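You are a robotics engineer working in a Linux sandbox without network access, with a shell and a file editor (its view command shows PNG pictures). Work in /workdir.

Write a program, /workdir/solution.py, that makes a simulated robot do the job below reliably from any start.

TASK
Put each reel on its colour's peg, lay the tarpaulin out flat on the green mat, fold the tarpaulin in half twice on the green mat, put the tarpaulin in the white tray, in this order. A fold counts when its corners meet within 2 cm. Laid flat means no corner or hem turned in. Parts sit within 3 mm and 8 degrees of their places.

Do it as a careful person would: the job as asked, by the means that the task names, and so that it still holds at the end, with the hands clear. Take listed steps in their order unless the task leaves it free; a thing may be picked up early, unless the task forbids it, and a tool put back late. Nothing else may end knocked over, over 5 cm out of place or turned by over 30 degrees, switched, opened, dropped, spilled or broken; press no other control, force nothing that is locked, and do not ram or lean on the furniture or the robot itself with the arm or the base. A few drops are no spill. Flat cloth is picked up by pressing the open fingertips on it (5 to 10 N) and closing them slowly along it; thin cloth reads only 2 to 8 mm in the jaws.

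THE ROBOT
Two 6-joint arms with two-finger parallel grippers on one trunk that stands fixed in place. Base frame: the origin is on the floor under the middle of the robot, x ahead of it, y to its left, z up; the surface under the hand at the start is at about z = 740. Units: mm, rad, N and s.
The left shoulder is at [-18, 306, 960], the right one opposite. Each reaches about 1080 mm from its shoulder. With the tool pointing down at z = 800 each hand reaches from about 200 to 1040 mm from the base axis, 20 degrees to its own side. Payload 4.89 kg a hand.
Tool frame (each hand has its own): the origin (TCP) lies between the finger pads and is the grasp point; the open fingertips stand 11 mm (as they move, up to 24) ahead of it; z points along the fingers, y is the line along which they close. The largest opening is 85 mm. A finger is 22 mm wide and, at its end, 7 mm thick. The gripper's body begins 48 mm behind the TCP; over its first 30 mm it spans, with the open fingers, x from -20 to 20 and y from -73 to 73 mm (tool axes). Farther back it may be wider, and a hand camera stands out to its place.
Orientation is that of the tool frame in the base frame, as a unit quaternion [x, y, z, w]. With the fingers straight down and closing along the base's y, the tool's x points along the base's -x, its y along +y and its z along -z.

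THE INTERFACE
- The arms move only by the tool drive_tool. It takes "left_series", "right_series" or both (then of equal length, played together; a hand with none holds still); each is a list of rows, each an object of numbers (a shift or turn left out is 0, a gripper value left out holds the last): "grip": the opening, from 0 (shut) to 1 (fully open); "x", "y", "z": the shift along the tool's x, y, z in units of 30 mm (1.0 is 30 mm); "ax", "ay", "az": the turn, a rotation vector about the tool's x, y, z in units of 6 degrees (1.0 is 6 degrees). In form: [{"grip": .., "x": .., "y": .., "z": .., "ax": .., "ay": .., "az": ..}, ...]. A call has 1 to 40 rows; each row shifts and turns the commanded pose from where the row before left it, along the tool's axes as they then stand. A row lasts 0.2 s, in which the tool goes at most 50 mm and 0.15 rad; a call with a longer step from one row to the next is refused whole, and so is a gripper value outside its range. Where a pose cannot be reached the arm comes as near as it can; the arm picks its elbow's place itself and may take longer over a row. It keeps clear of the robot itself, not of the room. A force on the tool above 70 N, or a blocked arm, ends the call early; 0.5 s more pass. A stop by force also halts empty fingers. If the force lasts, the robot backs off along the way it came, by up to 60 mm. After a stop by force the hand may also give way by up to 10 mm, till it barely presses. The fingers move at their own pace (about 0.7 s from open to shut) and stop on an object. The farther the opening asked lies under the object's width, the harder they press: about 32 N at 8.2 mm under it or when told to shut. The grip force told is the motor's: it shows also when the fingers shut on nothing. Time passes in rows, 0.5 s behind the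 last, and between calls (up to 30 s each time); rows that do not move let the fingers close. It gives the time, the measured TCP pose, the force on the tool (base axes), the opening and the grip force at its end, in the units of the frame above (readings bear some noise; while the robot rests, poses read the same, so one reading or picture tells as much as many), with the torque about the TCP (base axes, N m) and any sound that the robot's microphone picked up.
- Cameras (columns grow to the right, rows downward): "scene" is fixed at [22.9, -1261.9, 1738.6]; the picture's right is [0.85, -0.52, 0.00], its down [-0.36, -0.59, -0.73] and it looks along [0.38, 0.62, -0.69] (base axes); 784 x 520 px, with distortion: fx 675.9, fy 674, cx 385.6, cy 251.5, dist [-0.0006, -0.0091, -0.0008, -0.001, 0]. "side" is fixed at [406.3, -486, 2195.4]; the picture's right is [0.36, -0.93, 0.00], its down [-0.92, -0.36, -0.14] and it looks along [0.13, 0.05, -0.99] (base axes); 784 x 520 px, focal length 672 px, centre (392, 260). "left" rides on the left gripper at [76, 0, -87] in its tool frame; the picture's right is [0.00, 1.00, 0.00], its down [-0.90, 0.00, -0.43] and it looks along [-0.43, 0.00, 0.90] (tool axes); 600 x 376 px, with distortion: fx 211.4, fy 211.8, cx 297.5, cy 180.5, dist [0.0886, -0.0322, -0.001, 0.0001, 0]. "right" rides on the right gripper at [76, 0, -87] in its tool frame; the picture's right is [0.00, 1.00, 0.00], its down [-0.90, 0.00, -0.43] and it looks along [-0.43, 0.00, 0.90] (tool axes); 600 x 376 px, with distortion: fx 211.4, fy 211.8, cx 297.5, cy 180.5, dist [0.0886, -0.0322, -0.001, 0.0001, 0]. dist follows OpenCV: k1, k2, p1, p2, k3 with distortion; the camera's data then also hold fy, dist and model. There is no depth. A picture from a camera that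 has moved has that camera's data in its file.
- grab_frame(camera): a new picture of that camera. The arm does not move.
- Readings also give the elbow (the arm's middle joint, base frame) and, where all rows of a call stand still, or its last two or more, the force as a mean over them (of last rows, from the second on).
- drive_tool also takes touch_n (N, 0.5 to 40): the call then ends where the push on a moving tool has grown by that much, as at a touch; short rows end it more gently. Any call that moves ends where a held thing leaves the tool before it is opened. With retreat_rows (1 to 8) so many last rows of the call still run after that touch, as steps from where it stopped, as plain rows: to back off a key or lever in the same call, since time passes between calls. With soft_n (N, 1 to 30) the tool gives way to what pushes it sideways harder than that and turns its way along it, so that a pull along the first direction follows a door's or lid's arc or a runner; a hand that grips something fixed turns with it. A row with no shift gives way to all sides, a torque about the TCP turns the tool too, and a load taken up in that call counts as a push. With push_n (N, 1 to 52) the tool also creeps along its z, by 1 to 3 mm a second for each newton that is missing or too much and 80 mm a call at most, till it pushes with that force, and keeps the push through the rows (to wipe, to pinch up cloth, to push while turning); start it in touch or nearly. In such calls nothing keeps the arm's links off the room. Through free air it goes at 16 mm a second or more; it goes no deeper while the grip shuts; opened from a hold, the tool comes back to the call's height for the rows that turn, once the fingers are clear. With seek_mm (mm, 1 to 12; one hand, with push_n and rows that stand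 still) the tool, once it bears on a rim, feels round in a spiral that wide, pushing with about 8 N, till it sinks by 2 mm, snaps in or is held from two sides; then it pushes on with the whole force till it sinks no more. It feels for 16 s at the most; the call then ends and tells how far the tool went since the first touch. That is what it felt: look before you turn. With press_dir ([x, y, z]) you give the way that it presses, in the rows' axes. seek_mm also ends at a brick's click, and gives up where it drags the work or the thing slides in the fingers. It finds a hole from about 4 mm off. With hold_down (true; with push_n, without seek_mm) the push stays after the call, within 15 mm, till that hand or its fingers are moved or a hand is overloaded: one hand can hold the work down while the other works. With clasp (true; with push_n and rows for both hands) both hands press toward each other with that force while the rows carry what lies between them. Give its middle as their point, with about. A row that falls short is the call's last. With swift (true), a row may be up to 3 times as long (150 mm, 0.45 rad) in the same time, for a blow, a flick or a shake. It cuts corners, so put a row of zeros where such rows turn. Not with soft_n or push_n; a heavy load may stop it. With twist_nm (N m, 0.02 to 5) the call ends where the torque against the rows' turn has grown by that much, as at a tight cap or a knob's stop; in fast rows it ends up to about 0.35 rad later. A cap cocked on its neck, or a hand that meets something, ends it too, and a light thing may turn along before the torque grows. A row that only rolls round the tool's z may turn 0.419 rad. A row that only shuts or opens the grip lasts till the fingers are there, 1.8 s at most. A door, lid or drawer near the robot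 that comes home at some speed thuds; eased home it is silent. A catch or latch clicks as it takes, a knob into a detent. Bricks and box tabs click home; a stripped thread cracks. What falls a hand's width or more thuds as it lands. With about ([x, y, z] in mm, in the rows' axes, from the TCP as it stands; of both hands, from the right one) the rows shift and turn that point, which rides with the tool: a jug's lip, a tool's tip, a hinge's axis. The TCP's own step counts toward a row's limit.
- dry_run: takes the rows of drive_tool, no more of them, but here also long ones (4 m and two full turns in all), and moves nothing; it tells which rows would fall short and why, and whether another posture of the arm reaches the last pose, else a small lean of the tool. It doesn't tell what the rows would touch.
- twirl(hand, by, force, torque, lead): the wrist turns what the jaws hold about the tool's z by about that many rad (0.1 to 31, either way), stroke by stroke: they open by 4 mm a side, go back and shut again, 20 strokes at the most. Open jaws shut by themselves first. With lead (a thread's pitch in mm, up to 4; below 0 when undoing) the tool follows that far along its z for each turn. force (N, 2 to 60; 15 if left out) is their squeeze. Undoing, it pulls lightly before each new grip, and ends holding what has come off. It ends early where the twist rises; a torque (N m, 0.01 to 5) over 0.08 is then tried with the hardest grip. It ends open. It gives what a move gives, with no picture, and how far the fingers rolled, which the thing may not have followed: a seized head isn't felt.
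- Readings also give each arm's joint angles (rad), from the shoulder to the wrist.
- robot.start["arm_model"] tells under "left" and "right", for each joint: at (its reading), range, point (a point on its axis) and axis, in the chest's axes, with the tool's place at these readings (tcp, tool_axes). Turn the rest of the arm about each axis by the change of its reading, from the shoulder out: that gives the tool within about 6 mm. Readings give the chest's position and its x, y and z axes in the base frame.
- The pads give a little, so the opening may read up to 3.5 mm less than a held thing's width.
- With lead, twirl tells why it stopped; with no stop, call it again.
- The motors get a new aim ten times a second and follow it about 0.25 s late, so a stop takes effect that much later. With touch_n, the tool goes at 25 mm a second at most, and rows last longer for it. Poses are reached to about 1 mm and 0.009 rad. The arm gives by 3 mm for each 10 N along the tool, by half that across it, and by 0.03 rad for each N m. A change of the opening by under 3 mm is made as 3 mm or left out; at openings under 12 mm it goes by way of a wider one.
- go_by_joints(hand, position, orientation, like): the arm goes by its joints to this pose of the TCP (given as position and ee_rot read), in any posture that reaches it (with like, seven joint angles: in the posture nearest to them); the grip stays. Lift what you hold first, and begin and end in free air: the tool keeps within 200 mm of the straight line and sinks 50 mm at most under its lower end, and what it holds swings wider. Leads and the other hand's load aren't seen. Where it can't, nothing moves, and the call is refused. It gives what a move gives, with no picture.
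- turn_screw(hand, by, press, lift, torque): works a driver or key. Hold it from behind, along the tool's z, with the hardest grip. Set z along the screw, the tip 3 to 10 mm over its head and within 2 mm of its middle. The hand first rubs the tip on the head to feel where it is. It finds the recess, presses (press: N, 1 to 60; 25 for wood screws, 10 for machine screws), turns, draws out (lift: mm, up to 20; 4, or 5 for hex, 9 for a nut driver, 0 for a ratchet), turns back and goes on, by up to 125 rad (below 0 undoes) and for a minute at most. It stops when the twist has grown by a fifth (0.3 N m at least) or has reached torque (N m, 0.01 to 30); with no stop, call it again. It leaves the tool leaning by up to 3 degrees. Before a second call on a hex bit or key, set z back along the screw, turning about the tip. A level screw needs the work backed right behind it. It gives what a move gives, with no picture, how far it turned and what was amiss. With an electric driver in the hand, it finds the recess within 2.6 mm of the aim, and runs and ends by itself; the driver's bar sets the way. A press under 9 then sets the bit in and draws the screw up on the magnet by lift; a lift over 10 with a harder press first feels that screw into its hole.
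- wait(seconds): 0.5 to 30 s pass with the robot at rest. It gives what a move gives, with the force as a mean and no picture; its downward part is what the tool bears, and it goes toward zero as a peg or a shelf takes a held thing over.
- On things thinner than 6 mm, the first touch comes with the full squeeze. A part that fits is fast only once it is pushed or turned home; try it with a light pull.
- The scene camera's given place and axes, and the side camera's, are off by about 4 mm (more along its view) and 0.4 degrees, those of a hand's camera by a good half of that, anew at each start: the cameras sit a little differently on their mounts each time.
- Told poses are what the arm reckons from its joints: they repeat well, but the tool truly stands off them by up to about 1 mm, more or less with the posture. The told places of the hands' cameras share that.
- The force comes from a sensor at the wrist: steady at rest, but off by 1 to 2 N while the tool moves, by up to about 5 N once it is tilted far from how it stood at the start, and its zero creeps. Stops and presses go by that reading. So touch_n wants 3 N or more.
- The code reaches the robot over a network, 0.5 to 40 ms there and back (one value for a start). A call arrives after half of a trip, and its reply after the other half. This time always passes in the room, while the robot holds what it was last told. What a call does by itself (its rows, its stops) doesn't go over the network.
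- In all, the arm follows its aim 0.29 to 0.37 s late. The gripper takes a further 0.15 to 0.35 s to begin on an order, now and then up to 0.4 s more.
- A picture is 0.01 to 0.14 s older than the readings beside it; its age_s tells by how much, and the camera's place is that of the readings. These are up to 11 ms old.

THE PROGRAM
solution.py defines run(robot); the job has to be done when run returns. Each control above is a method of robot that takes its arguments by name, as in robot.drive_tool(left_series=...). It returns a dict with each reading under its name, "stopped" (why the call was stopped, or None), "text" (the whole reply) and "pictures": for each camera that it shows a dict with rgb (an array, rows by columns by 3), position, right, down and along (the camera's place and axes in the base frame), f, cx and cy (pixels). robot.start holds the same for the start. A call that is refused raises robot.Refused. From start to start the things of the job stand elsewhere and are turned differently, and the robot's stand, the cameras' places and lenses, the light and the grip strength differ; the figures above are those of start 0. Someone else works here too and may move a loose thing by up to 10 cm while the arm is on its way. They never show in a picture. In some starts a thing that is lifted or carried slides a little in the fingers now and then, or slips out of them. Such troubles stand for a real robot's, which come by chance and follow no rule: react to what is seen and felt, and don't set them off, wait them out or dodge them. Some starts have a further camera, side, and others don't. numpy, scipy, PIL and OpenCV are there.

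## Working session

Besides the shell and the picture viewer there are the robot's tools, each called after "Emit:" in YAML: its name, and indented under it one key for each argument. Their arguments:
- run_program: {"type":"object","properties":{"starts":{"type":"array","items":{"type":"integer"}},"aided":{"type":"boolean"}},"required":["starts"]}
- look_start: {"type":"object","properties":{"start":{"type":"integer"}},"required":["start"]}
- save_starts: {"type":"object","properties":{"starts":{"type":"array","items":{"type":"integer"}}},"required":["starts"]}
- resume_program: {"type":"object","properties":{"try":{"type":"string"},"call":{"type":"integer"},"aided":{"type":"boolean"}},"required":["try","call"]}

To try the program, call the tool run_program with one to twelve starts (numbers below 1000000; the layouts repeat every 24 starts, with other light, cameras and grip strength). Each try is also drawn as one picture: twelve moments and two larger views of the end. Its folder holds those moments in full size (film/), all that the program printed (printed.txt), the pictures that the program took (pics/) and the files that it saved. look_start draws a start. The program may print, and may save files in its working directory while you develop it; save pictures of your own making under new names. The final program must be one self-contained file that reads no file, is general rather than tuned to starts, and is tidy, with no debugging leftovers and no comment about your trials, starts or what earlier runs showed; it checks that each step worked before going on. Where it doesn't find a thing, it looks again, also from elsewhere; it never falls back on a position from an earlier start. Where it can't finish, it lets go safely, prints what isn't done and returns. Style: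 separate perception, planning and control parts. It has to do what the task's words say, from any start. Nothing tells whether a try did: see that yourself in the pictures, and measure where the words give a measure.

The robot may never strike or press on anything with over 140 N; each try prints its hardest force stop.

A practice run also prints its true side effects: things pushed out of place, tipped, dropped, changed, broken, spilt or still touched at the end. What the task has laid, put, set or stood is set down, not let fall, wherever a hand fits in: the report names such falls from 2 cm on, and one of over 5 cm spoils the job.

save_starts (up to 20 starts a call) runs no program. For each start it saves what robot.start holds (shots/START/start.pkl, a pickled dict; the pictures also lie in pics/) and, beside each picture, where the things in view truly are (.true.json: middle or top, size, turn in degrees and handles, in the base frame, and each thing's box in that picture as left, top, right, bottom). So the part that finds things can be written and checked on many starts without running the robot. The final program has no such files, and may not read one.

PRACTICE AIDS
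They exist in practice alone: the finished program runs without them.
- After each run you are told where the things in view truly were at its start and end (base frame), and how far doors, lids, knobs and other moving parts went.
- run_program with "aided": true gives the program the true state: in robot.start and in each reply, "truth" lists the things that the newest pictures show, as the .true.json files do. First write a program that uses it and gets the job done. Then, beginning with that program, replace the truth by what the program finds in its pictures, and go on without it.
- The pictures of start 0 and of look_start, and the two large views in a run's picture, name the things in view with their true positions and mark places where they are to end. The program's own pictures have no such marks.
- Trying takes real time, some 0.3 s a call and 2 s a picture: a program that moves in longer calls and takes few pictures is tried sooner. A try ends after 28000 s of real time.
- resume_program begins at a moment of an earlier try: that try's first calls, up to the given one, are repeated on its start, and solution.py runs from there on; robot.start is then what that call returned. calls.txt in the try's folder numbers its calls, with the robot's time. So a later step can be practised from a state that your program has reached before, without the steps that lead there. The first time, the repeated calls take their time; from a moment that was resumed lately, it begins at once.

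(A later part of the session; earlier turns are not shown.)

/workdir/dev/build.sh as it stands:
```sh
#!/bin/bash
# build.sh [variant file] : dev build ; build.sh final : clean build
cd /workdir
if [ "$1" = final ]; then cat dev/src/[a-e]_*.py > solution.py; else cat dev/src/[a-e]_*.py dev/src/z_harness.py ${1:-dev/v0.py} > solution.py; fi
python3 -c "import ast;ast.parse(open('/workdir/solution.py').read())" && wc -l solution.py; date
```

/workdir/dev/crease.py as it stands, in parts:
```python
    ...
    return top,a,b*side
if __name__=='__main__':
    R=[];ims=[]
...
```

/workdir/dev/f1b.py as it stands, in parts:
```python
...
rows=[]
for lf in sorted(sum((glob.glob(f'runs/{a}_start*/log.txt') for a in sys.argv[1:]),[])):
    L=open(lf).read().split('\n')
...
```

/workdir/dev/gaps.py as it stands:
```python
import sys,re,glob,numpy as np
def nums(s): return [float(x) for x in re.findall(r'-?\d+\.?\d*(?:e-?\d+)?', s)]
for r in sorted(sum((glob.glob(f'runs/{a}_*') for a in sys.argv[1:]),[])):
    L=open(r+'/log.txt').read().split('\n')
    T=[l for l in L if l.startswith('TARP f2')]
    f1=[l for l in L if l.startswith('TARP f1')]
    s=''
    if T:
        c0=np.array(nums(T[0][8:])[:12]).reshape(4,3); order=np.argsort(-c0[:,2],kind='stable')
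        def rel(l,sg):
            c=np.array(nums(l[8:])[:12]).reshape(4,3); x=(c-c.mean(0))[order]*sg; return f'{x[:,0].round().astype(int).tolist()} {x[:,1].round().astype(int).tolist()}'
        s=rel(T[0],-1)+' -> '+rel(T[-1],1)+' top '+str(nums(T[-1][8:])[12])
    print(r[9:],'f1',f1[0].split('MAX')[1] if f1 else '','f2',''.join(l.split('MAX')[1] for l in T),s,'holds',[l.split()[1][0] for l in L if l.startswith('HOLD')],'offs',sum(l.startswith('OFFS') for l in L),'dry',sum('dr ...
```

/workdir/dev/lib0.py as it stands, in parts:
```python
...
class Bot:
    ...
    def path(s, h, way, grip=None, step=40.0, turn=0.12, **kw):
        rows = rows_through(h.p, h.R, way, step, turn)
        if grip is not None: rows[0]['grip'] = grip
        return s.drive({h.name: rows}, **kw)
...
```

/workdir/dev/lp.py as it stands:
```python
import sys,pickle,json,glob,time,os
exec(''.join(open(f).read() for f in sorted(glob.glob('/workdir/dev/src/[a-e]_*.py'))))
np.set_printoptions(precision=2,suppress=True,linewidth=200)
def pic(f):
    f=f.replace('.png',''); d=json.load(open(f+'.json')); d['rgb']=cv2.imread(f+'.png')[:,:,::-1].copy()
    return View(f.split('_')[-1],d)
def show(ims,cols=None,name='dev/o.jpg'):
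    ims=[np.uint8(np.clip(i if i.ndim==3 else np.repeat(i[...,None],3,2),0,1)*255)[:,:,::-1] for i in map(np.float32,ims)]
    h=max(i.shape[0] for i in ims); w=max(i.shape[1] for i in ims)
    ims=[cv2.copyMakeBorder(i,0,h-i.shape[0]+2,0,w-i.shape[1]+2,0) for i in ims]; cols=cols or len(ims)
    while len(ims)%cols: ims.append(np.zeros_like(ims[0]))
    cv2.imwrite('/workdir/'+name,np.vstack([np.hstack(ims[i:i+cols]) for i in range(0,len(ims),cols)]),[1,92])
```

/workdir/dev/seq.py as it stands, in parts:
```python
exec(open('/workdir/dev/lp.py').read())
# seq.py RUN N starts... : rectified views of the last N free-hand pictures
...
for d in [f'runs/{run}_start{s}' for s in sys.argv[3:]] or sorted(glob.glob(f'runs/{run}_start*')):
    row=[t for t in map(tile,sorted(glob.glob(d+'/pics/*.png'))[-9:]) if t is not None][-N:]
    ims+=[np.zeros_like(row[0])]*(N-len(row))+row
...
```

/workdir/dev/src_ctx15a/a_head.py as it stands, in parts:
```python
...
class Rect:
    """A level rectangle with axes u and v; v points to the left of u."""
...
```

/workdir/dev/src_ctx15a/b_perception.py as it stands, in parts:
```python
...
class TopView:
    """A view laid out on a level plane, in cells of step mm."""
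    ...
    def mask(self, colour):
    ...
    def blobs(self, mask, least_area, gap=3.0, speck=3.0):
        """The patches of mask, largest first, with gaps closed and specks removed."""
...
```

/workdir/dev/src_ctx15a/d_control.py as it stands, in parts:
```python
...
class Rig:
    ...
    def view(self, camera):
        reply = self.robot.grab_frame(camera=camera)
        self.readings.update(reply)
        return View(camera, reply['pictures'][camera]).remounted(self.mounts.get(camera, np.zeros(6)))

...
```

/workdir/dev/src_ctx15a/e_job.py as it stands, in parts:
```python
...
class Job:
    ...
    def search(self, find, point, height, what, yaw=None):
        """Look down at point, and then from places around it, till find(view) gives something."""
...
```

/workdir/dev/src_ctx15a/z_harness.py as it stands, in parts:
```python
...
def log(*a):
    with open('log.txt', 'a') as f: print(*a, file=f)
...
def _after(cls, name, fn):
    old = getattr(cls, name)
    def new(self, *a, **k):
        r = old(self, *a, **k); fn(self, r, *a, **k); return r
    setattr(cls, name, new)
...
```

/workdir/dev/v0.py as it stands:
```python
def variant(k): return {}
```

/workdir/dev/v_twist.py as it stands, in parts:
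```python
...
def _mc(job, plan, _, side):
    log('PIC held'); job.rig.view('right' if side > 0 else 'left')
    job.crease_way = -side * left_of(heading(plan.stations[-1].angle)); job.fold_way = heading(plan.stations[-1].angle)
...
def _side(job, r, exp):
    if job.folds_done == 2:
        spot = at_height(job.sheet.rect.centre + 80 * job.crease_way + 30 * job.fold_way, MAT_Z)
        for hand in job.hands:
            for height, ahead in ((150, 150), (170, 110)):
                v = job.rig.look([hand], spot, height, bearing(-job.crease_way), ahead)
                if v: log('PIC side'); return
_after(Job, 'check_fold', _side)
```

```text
truly, at the start (base frame, mm): red strap reel middle [660.0, 205.0, 755.0], turned 90.0 degrees; yellow strap reel middle [652.0, 109.0, 755.0], turned -106.0 degrees; green strap reel middle [771.0, 179.0, 755.0], turned -19.0 degrees; black strap reel middle [606.0, 184.0, 755.0], turned 129.0 degrees; tarpaulin middle [683.0, 506.0, 741.0], its own corners [[875.0, 639.0, 739.0], [516.0, 649.0, 744.0], [497.0, 382.0, 744.0], [857.0, 369.0, 741.0]], 100% lying open; green mat top [660.0, 190.0, 742.0], turned -90.0 degrees; white tray top [703.0, -145.0, 745.0], turned -90.0 degrees; white tray middle [665.0, -145.0, 758.0], turned -90.0 degrees; spare servo middle [582.0, -305.0, 750.0], turned -82.0 degrees; bearing packet middle [690.0, -305.0, 749.0], turned -96.0 degrees
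truly, at the end (base frame, mm): red strap reel middle [540.0, -72.0, 758.0], turned 90.0 degrees; yellow strap reel middle [539.0, -121.0, 758.0], turned -105.0 degrees; green strap reel middle [539.0, -169.0, 758.0], turned -18.0 degrees; black strap reel middle [539.0, -219.0, 758.0], turned 128.0 degrees; tarpaulin middle [701.0, -141.0, 753.0], its own corners [[644.0, -55.0, 749.0], [646.0, -62.0, 748.0], [643.0, -54.0, 746.0], [657.0, -58.0, 746.0]], 25% lying open; green mat top [660.0, 190.0, 742.0], turned -90.0 degrees; white tray top [703.0, -145.0, 745.0], turned -90.0 degrees; spares box left front ear middle [575.0, -387.0, 741.0], turned to -0.0 degrees (shut 90.0, open 0.0); spares box inner wall middle [516.0, -500.0, 741.0], turned to -0.0 degrees (shut 90.0, open 0.0); spare servo middle [582.0, -305.0, 750.0], turned -82.0 degrees; spares box wall top middle [545.0, -500.0, 741.0], turned to -0.0 degrees (shut 90.0, open 0.0); spares box front wall middle [575.0, -500.0, 741.0], turned to -0.0 degrees (shut 90.0, open 0.0); spares box left side middle [664.0, -387.0, 741.0], turned to -0.0 degrees (shut 90.0, open 0.0); spares box middle [664.0, -500.0, 741.0], turned -90.0 degrees; bearing packet middle [690.0, -305.0, 749.0], turned -96.0 degrees; spares box right front ear middle [575.0, -613.0, 741.0], turned to -0.0 degrees (shut 90.0, open 0.0)
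truly, parts that move: spares box left front ear turns from 90 (shut) to 0 (open) degrees: -0 at the start, -0 to -0 on the way, -0 at the end; spares box left side turns from 90 (shut) to 0 (open) degrees: -0 at the start, -0 to -0 on the way, -0 at the end; spares box inner wall turns from 90 (shut) to 0 (open) degrees: -0 at the start, -0 to -0 on the way, -0 at the end; spares box wall top turns from 90 (shut) to 0 (open) degrees: -0 at the start, -0 to -0 on the way, -0 at the end; spares box front wall turns from 90 (shut) to 0 (open) degrees: -0 at the start, -0 to -0 on the way, -0 at the end; spares box left back ear turns from 90 (shut) to 0 (open) degrees: 0 at the start, 0 to 0 on the way, 0 at the end; spares box left lid wing turns from 90 (shut) to 0 (open) degrees: 0 at the start, 0 to 0 on the way, 0 at the end; spares box right front ear turns from 90 (shut) to 0 (open) degrees: -0 at the start, -0 to -0 on the way, -0 at the end
The black reel: it is no longer where it was seen.
Done.

start 975: the program ran to its end; ended at 328 s after 171 calls; force stops 0; side effects: none; picture: runs/065_start975/film.png
truly, at the start (base frame, mm): red strap reel middle [836.0, 151.0, 755.0], turned -28.0 degrees; yellow strap reel middle [623.0, 167.0, 755.0], turned -74.0 degrees; green strap reel middle [830.0, 97.0, 755.0], turned 173.0 degrees; black strap reel middle [626.0, 89.0, 755.0], turned 114.0 degrees; tarpaulin middle [727.0, 562.0, 741.0], its own corners [[910.0, 693.0, 727.0], [557.0, 699.0, 739.0], [545.0, 437.0, 745.0], [905.0, 431.0, 741.0]], 100% lying open; green mat top [710.0, 240.0, 742.0], turned -90.0 degrees; white tray top [753.0, -95.0, 745.0], turned -90.0 degrees; white tray middle [715.0, -95.0, 758.0],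 turned -90.0 degrees; spare servo middle [632.0, -255.0, 750.0], turned -82.0 degrees; bearing packet middle [740.0, -255.0, 749.0], turned -96.0 degrees; spares box left front ear middle [625.0, -337.0, 741.0], turned to -0.0 degrees (shut 90.0, open 0.0); spares box left side middle [714.0, -337.0, 741.0], turned to -0.0 degrees (shut 90.0, open 0.0); spares box left back ear middle [802.0, -337.0, 741.0], turned to 0.0 degrees (shut 90.0, open 0.0); spares box inner wall middle [566.0, -450.0, 741.0], turned to -0.0 degrees (shut 90.0, open 0.0); spares box wall top middle [595.0, -450.0, 741.0], turned to -0.0 degrees (shut 90.0, open 0.0); spares box front wall middle [625.0, -450.0, 741.0], turned to -0.0 degrees (shut 90.0, open 0.0)
truly, at the end (base frame, mm): red strap reel middle [590.0, -22.0, 758.0], turned -28.0 degrees; yellow strap reel middle [590.0, -70.0, 758.0], turned -74.0 degrees; green strap reel middle [590.0, -120.0, 758.0], turned 173.0 degrees; black strap reel middle [591.0, -169.0, 758.0], turned 113.0 degrees; tarpaulin middle [756.0, -91.0, 751.0], its own corners [[701.0, -4.0, 750.0], [701.0, -11.0, 749.0], [699.0, -5.0, 748.0], [689.0, -6.0, 746.0]], 28% lying open; green mat top [710.0, 240.0, 742.0], turned -90.0 degrees; white tray top [753.0, -95.0, 745.0], turned -90.0 degrees; spare servo middle [632.0, -255.0, 750.0], turned -82.0 degrees; spares box left front ear middle [625.0, -337.0, 741.0], turned to -0.0 degrees (shut 90.0, open 0.0); spares box inner wall middle [566.0, -450.0, 741.0], turned to -0.0 degrees (shut 90.0, open 0.0); spares box wall top middle [595.0, -450.0, 741.0], turned to -0.0 degrees (shut 90.0, open 0.0); spares box front wall middle [625.0, -450.0, 741.0], turned to -0.0 degrees (shut 90.0, open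 0.0); spares box left side middle [714.0, -337.0, 741.0], turned to -0.0 degrees (shut 90.0, open 0.0); bearing packet middle [740.0, -255.0, 749.0], turned -96.0 degrees; white tray middle [715.0, -95.0, 758.0], turned -90.0 degrees
truly, parts that move: spares box left front ear turns from 90 (shut) to 0 (open) degrees: -0 at the start, -0 to -0 on the way, -0 at the end; spares box left side turns from 90 (shut) to 0 (open) degrees: -0 at the start, -0 to -0 on the way, -0 at the end; spares box left back ear turns from 90 (shut) to 0 (open) degrees: 0 at the start, 0 to 0 on the way, 0 at the end; spares box inner wall turns from 90 (shut) to 0 (open) degrees: -0 at the start, -0 to -0 on the way, -0 at the end; spares box wall top turns from 90 (shut) to 0 (open) degrees: -0 at the start, -0 to -0 on the way, -0 at the end; spares box front wall turns from 90 (shut) to 0 (open) degrees: -0 at the start, -0 to -0 on the way, -0 at the end; spares box left lid wing turns from 90 (shut) to 0 (open) degrees: 0 at the start, 0 to 0 on the way, 0 at the end; spares box right front ear turns from 90 (shut) to 0 (open) degrees: -0 at the start, -0 to -0 on the way, -0 at the end
Done.
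```

```bash
cd /workdir && python3 dev/gaps.py 065; cat > dev/pair.py <<'E'
exec(open('/workdir/dev/lp.py').read())
# pair.py RUN : rectified packet after the 2nd fold (turned by 180 deg) and at the end
import re
def tile(f,size=(170,220),step=0.85,z=748,flip=False,label=''):
    v=pic(f)
    t=TopView(v,Rect(np.array(v.position[:2]),0,(700,700)),z,2.0)
    b=t.blobs(t.mask('blue'),8000)
    if not b: return np.zeros((10,10,3))
    r=cv2.minAreaRect(np.float32(b[0].outline[:,:2]))
    ang=np.radians(r[2]); 
    if r[1][0]>r[1][1]: ang+=np.pi/2
    ang=(ang+np.pi/2)%np.pi-np.pi/2+flip*np.pi
    t=TopView(v,Rect(np.array(r[0]),ang,size),z,step)
    im=t.rgb/np.percentile(t.rgb[t.mask('blue')].max(-1),95)*0.95
    im=np.float32(np.clip(im,0,1)).copy()
    for k in range(0,size[0],10): im[int(k/step),:6]=(1,0,0); im[int(k/step),-6:]=(1,0,0)
    cv2.putText(im,label,(20,12),0,.42,(1,0,0),1)
    return im
def pics_of(d): return sorted(glob.glob(d+'/pics/*.png'),key=lambda f:int(os.path.basename(f).split('_')[0]))
def logged(d):
    "list of (picture file, following log lines)"
    L=open(d+'/log.txt').read().split('\n'); fs=[f for f in pics_of(d) if not os.path.basename(f).startswith('000')]
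    g=[i for i,l in enumerate(L) if ' grab ' in l]
    assert len(g)==len(fs),(d,len(g),len(fs))
    return [(f,L[max(i-1,0)],L[i+1:i+3]) for f,i in zip(fs,g)],L
if __name__=='__main__':
    rows=[]
    for d in sorted(sum((glob.glob(f'runs/{a}_start*') for a in sys.argv[1:]),[])):
        P,L=logged(d); v=re.search(r'\{.*\}',L[0])[0].replace("'",'')
        s2=[f for f,b,a in P if a[0].startswith('SHEET 2')]
        if not s2: continue
        rows.append((v,[tile(s2[0],flip=True,label=d.split('start')[1]+' '+v[1:-1]),tile(s2[-1],z=751)]))
    rows.sort(key=lambda r:r[0])
    show(sum((r[1] for r in rows),[]),6)
E
python3 dev/pair.py 065
```

```text
start961 f1  9.2 f2  8.6 8.3 9.2 16.0 [1, 0, -3, 1] [2, -4, 4, -2] -> [2, -2, -4, 6] [2, -6, 2, 1] top 777.0 holds ['T', 'T'] offs 2 dry 4 ['Done.']
start962 f1  13.5 f2  12.1 14.0 13.1 15.2 [-4, -1, -2, 7] [0, -6, 5, 1] -> [-5, -3, -2, 10] [1, -7, 5, 0] top 768.0 holds ['T', 'T'] offs 1 dry 4 ['Done.']
start963 f1  13.5 f2  11.4 12.1 12.2 12.2 [-4, 0, -3, 6] [2, -4, 4, 0] -> [-2, -1, -4, 8] [3, -5, 2, 0] top 771.0 holds ['T', 'T'] offs 1 dry 4 ['Done.']
start964 f1  10.5 f2  9.4 10.4 9.7 13.3 [-2, -1, -3, 5] [2, -5, 4, 0] -> [0, 0, -4, 4] [3, -5, 3, -2] top 772.0 holds ['T', 'T'] offs 2 dry 4 ['Done.']
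start965 f1  9.1 f2  9.9 11.2 10.7 15.9 [-1, 0, -2, 4] [3, -1, 1, -4] -> [-3, -2, -4, 9] [5, -1, 0, -5] top 767.0 holds ['T', 'T'] offs 2 dry 4 ['Done.']
start966 f1  10.2 f2  10.1 10.0 11.2 13.9 [0, 2, -5, 3] [2, -4, 3, -1] -> [-2, 0, -6, 8] [3, -5, 3, -2] top 767.0 holds ['T', 'T'] offs 2 dry 4 ['Done.']
start967 f1  8.8 f2  9.6 10.0 10.4 12.4 [1, 1, -4, 3] [1, -4, 4, -1] -> [1, 0, -6, 6] [3, -4, 2, -1] top 770.0 holds ['T', 'T'] offs 2 dry 4 ['Done.']
start968 f1  11.4 f2  10.7 10.5 10.6 8.5 [-3, 0, -3, 6] [2, -3, 3, -1] -> [-2, 0, 0, 4] [1, -5, 3, 0] top 764.0 holds ['T', 'T'] offs 1 dry 4 ['Done.']
start969 f1  13.6 f2  10.8 11.4 12.7 12.2 [-3, 1, -3, 5] [2, -5, 5, -1] -> [-1, 0, -4, 6] [3, -5, 4, -3] top 770.0 holds ['T', 'T'] offs 1 dry 4 ['Done.']
start970 f1  9.5 f2  8.8 8.4 8.9 14.6 [-2, 0, -2, 4] [2, -4, 3, -2] -> [-3, -3, -4, 10] [4, -4, 2, -2] top 765.0 holds ['T', 'T'] offs 1 dry 4 ['Done.']
start973 f1  13.2 f2  9.2 9.5 10.4 14.6 [-2, 1, -3, 5] [2, -4, 4, 0] -> [-4, -2, -4, 10] [2, -5, 3, -1] top 767.0 holds ['T', 'T'] offs 2 dry 4 ['Done.']
start975 f1  9.9 f2  8.3 7.9 8.6 13.3 [1, 1, -3, 2] [2, -4, 3, 0] -> [4, 4, 2, -8] [2, -4, 2, 0] top 764.0 holds ['T', 'T'] offs 2 dry 4 ['Done.']
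```

View /workdir/dev/o.jpg

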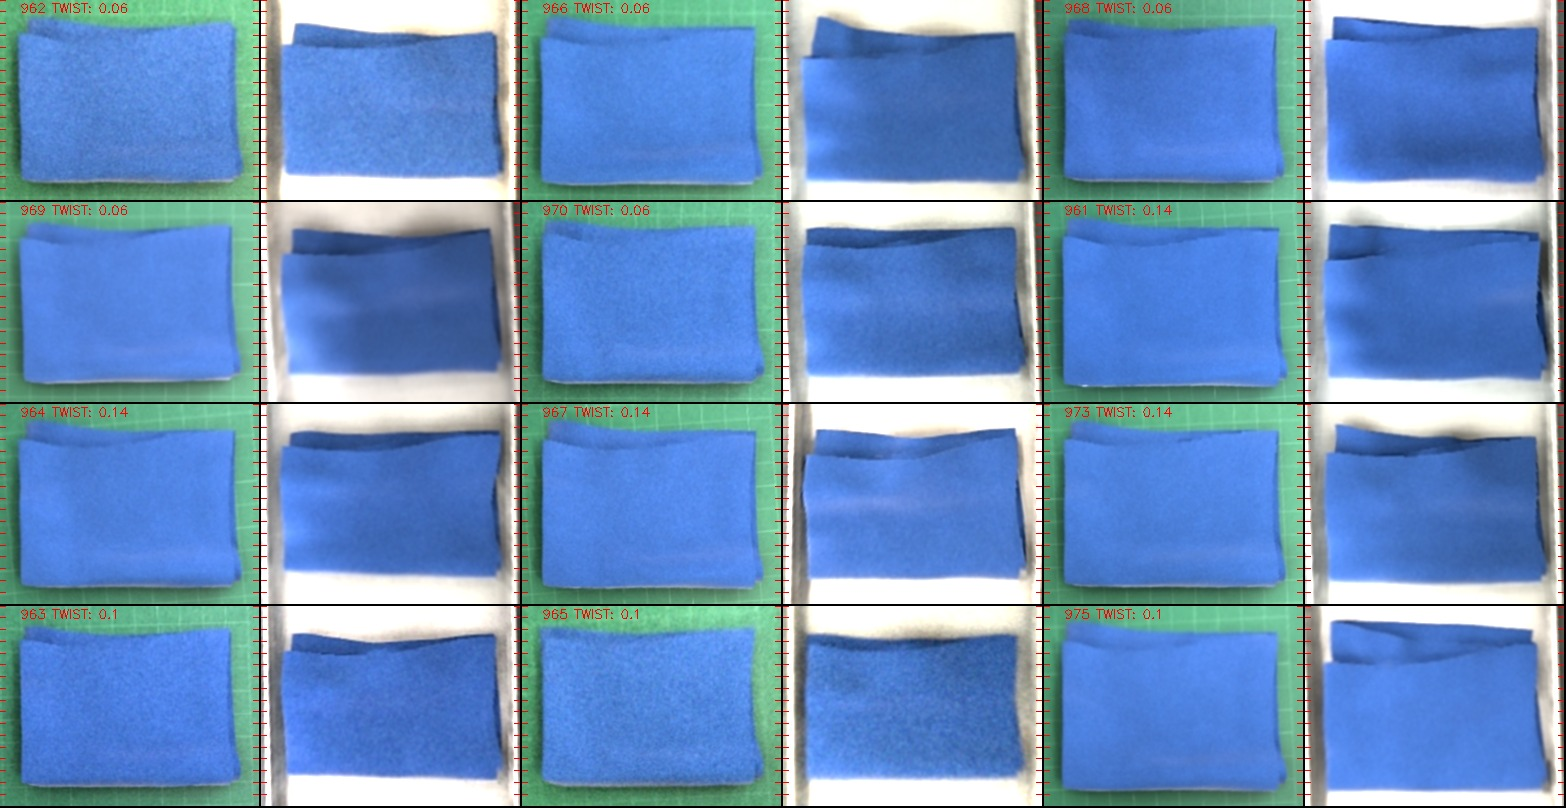

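```bash
cd /workdir && grep -H "^SHIFT\|^OFFS" runs/065_*/log.txt | sed 's/runs.065_start//;s/.log.txt//' | cut -c1-110; cat > dev/sidep.py <<'E'
__name__='x'
exec(open('/workdir/dev/pair.py').read())
ims=[]
for s in sys.argv[2:]:
    d=f'runs/{sys.argv[1]}_start{s}'; P,L=logged(d)
    for f,b,a in P:
        if b.startswith('PIC held') or a[0].startswith('PIC side'):
            im=cv2.imread(f)[:,:,::-1]/255.; im=np.float32(np.clip(im*1.4,0,1))
            im=cv2.resize(im[90:340,100:500] ,None,fx=1.3,fy=1.3).copy(); cv2.putText(im,s,(5,15),0,.5,(1,0,0),1); ims.append(im)
show(ims,4)
E
python3 dev/sidep.py 065 962 966 961 964 963 965
```

```text
961:SHIFT [8.6 0.1 0. ] [-0.  1.  0.]
961:OFFS -1 [-8.4 -1.6] other -0.2 flap 23.7 lean -0.2
961:OFFS -1 [-3.2  0.1] other -0.9 flap 23.7 lean -0.2
962:SHIFT [12.5  0.   0. ] [-0.  1.  0.]
962:OFFS -1 [-3.9 -0.9] other -6.2 flap 23.2 lean -0.2
963:SHIFT [10.9  0.2  0. ] [-0.  1.  0.]
963:OFFS -1 [-2.   1.3] other -4.6 flap 22.7 lean -0.2
964:SHIFT [13.  -0.2  0. ] [-0.  1.  0.]
964:OFFS -1 [-16.2  -8.2] other -9.0 flap 23.6 lean -0.2
964:OFFS -1 [-3.5 -2.3] other -1.8 flap 23.6 lean -0.2
965:SHIFT [10.9 -0.   0. ] [-0.  1.  0.]
965:OFFS -1 [-11.5  -7.8] other 5.0 flap 23.8 lean -0.2
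965:OFFS -1 [-2.9 -1.3] other 1.1 flap 23.8 lean -0.2
966:SHIFT [13.4 -0.3  0. ] [-0.  1.  0.]
966:OFFS -1 [-7.  -1.8] other -5.5 flap 25.3 lean -0.2
966:OFFS -1 [0.4 0.2] other 2.3 flap 25.3 lean -0.2
967:SHIFT [10.7 -0.9  0. ] [0.1 1.  0. ]
967:OFFS -1 [-16.4  -8. ] other -10.4 flap 23.1 lean -0.2
967:OFFS -1 [ 0.1 -2. ] other 0.1 flap 23.1 lean -0.2
968:SHIFT [11.7  0.1  0. ] [-0.  1.  0.]
968:OFFS -1 [-3.4  0.2] other -5.6 flap 23.7 lean -0.2
969:SHIFT [16.9 -0.   0. ] [-0.  1.  0.]
969:OFFS -1 [-3.7  1.2] other -4.0 flap 23.4 lean -0.2
970:SHIFT [11.4  0.1  0. ] [-0.  1.  0.]
970:OFFS -1 [-3.1  0.4] other -1.7 flap 23.9 lean -0.2
973:SHIFT [14.8 -0.   0. ] [-0.  1.  0.]
973:OFFS -1 [-5.6  0.1] other -5.8 flap 23.7 lean -0.2
973:OFFS -1 [-0.   1.3] other -3.0 flap 23.7 lean -0.2
975:SHIFT [8.4 0.  0. ] [-0.  1.  0.]
975:OFFS -1 [-10.   -3.4] other 2.5 flap 23.1 lean -0.2
975:OFFS -1 [-1.7 -0.4] other 0.8 flap 23.1 lean -0.2
```

View /workdir/dev/o.jpg

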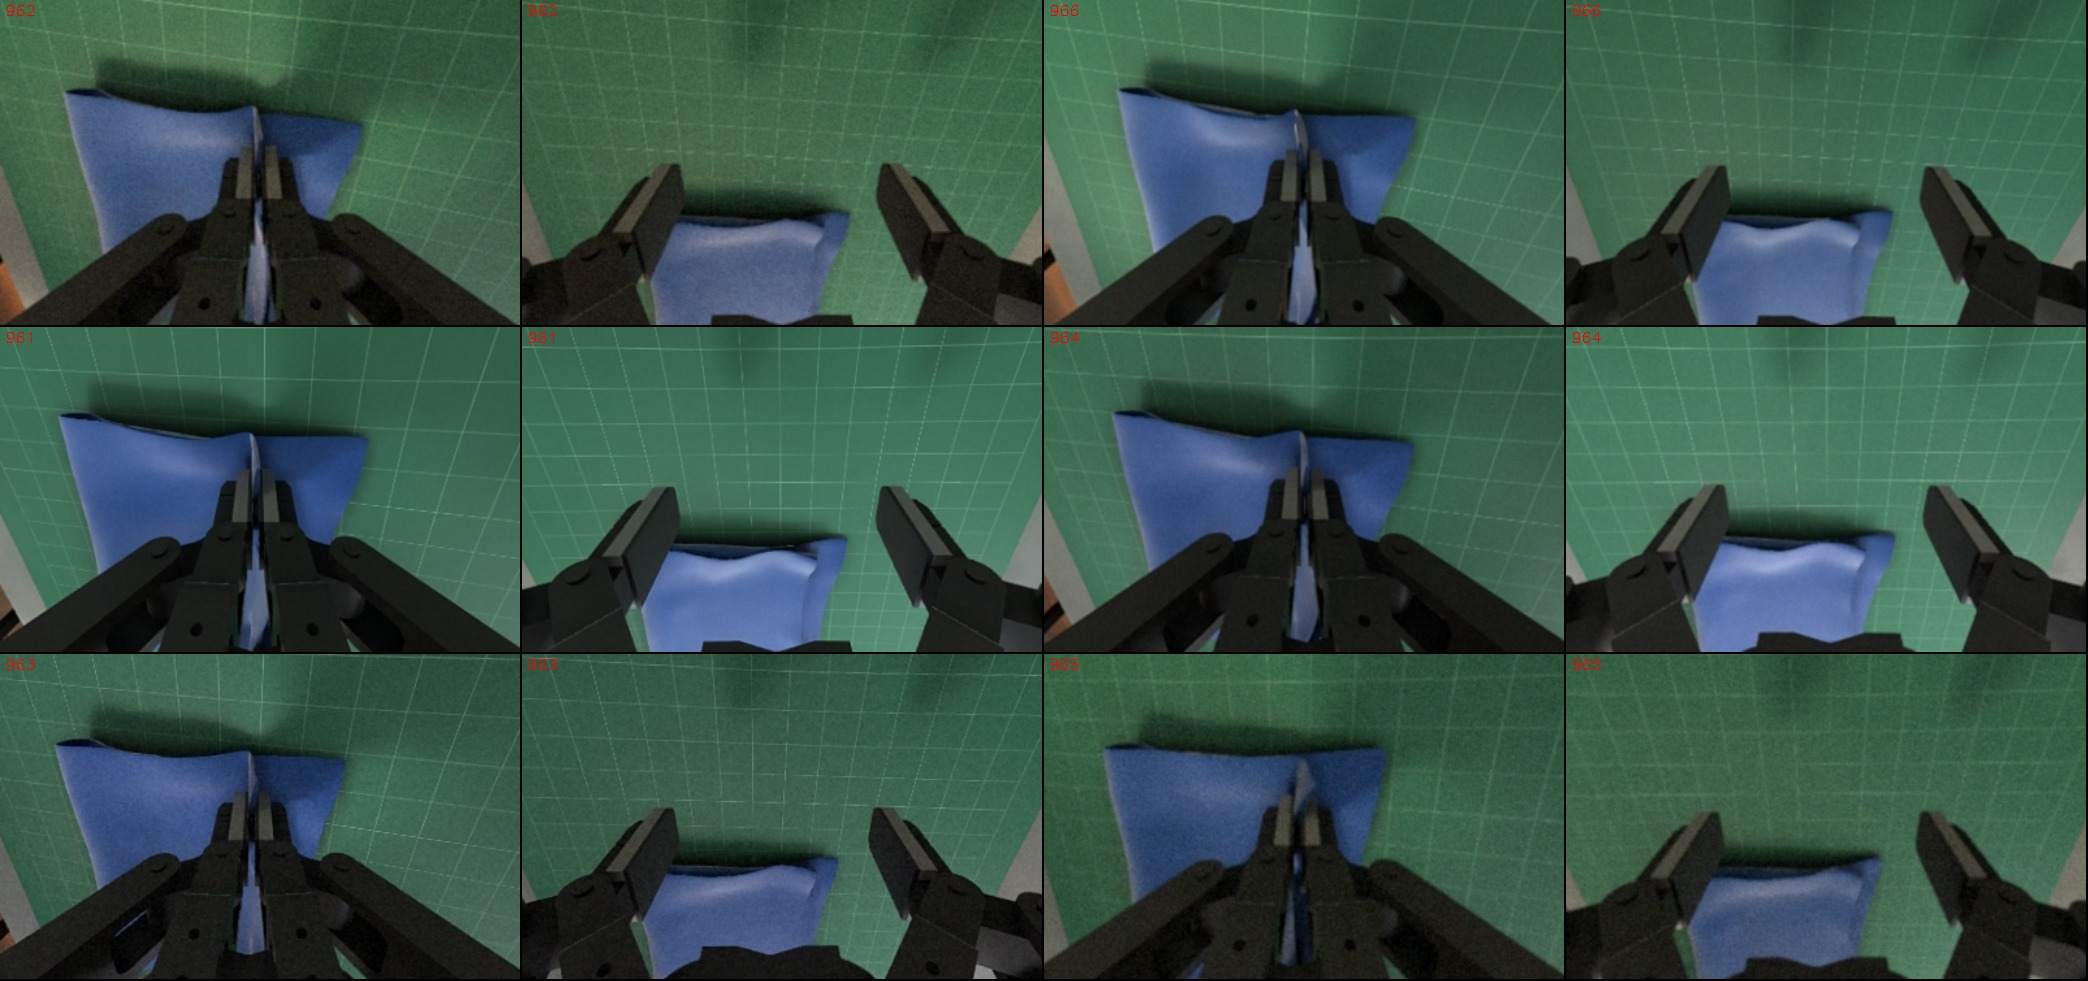

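```bash
cd /workdir && cat > dev/v_twist.py <<'E'
import os as _os
def variant(k):
    t = (0.04, 0.06, 0.08, 0.11)[int(_os.getcwd().split('start')[1]) % 4]
    return {'TWIST': t, 'FALL_SHORT': (5.5, round(2.5 - 135 * t, 1))}
def _mc(job, plan, _, side):
    log('PIC held'); job.rig.view('right' if side > 0 else 'left')
_after(Job, 'match_corners', _mc)
E
dev/build.sh dev/v_twist.py
```

```text
2065 solution.py
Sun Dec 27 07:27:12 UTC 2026
```

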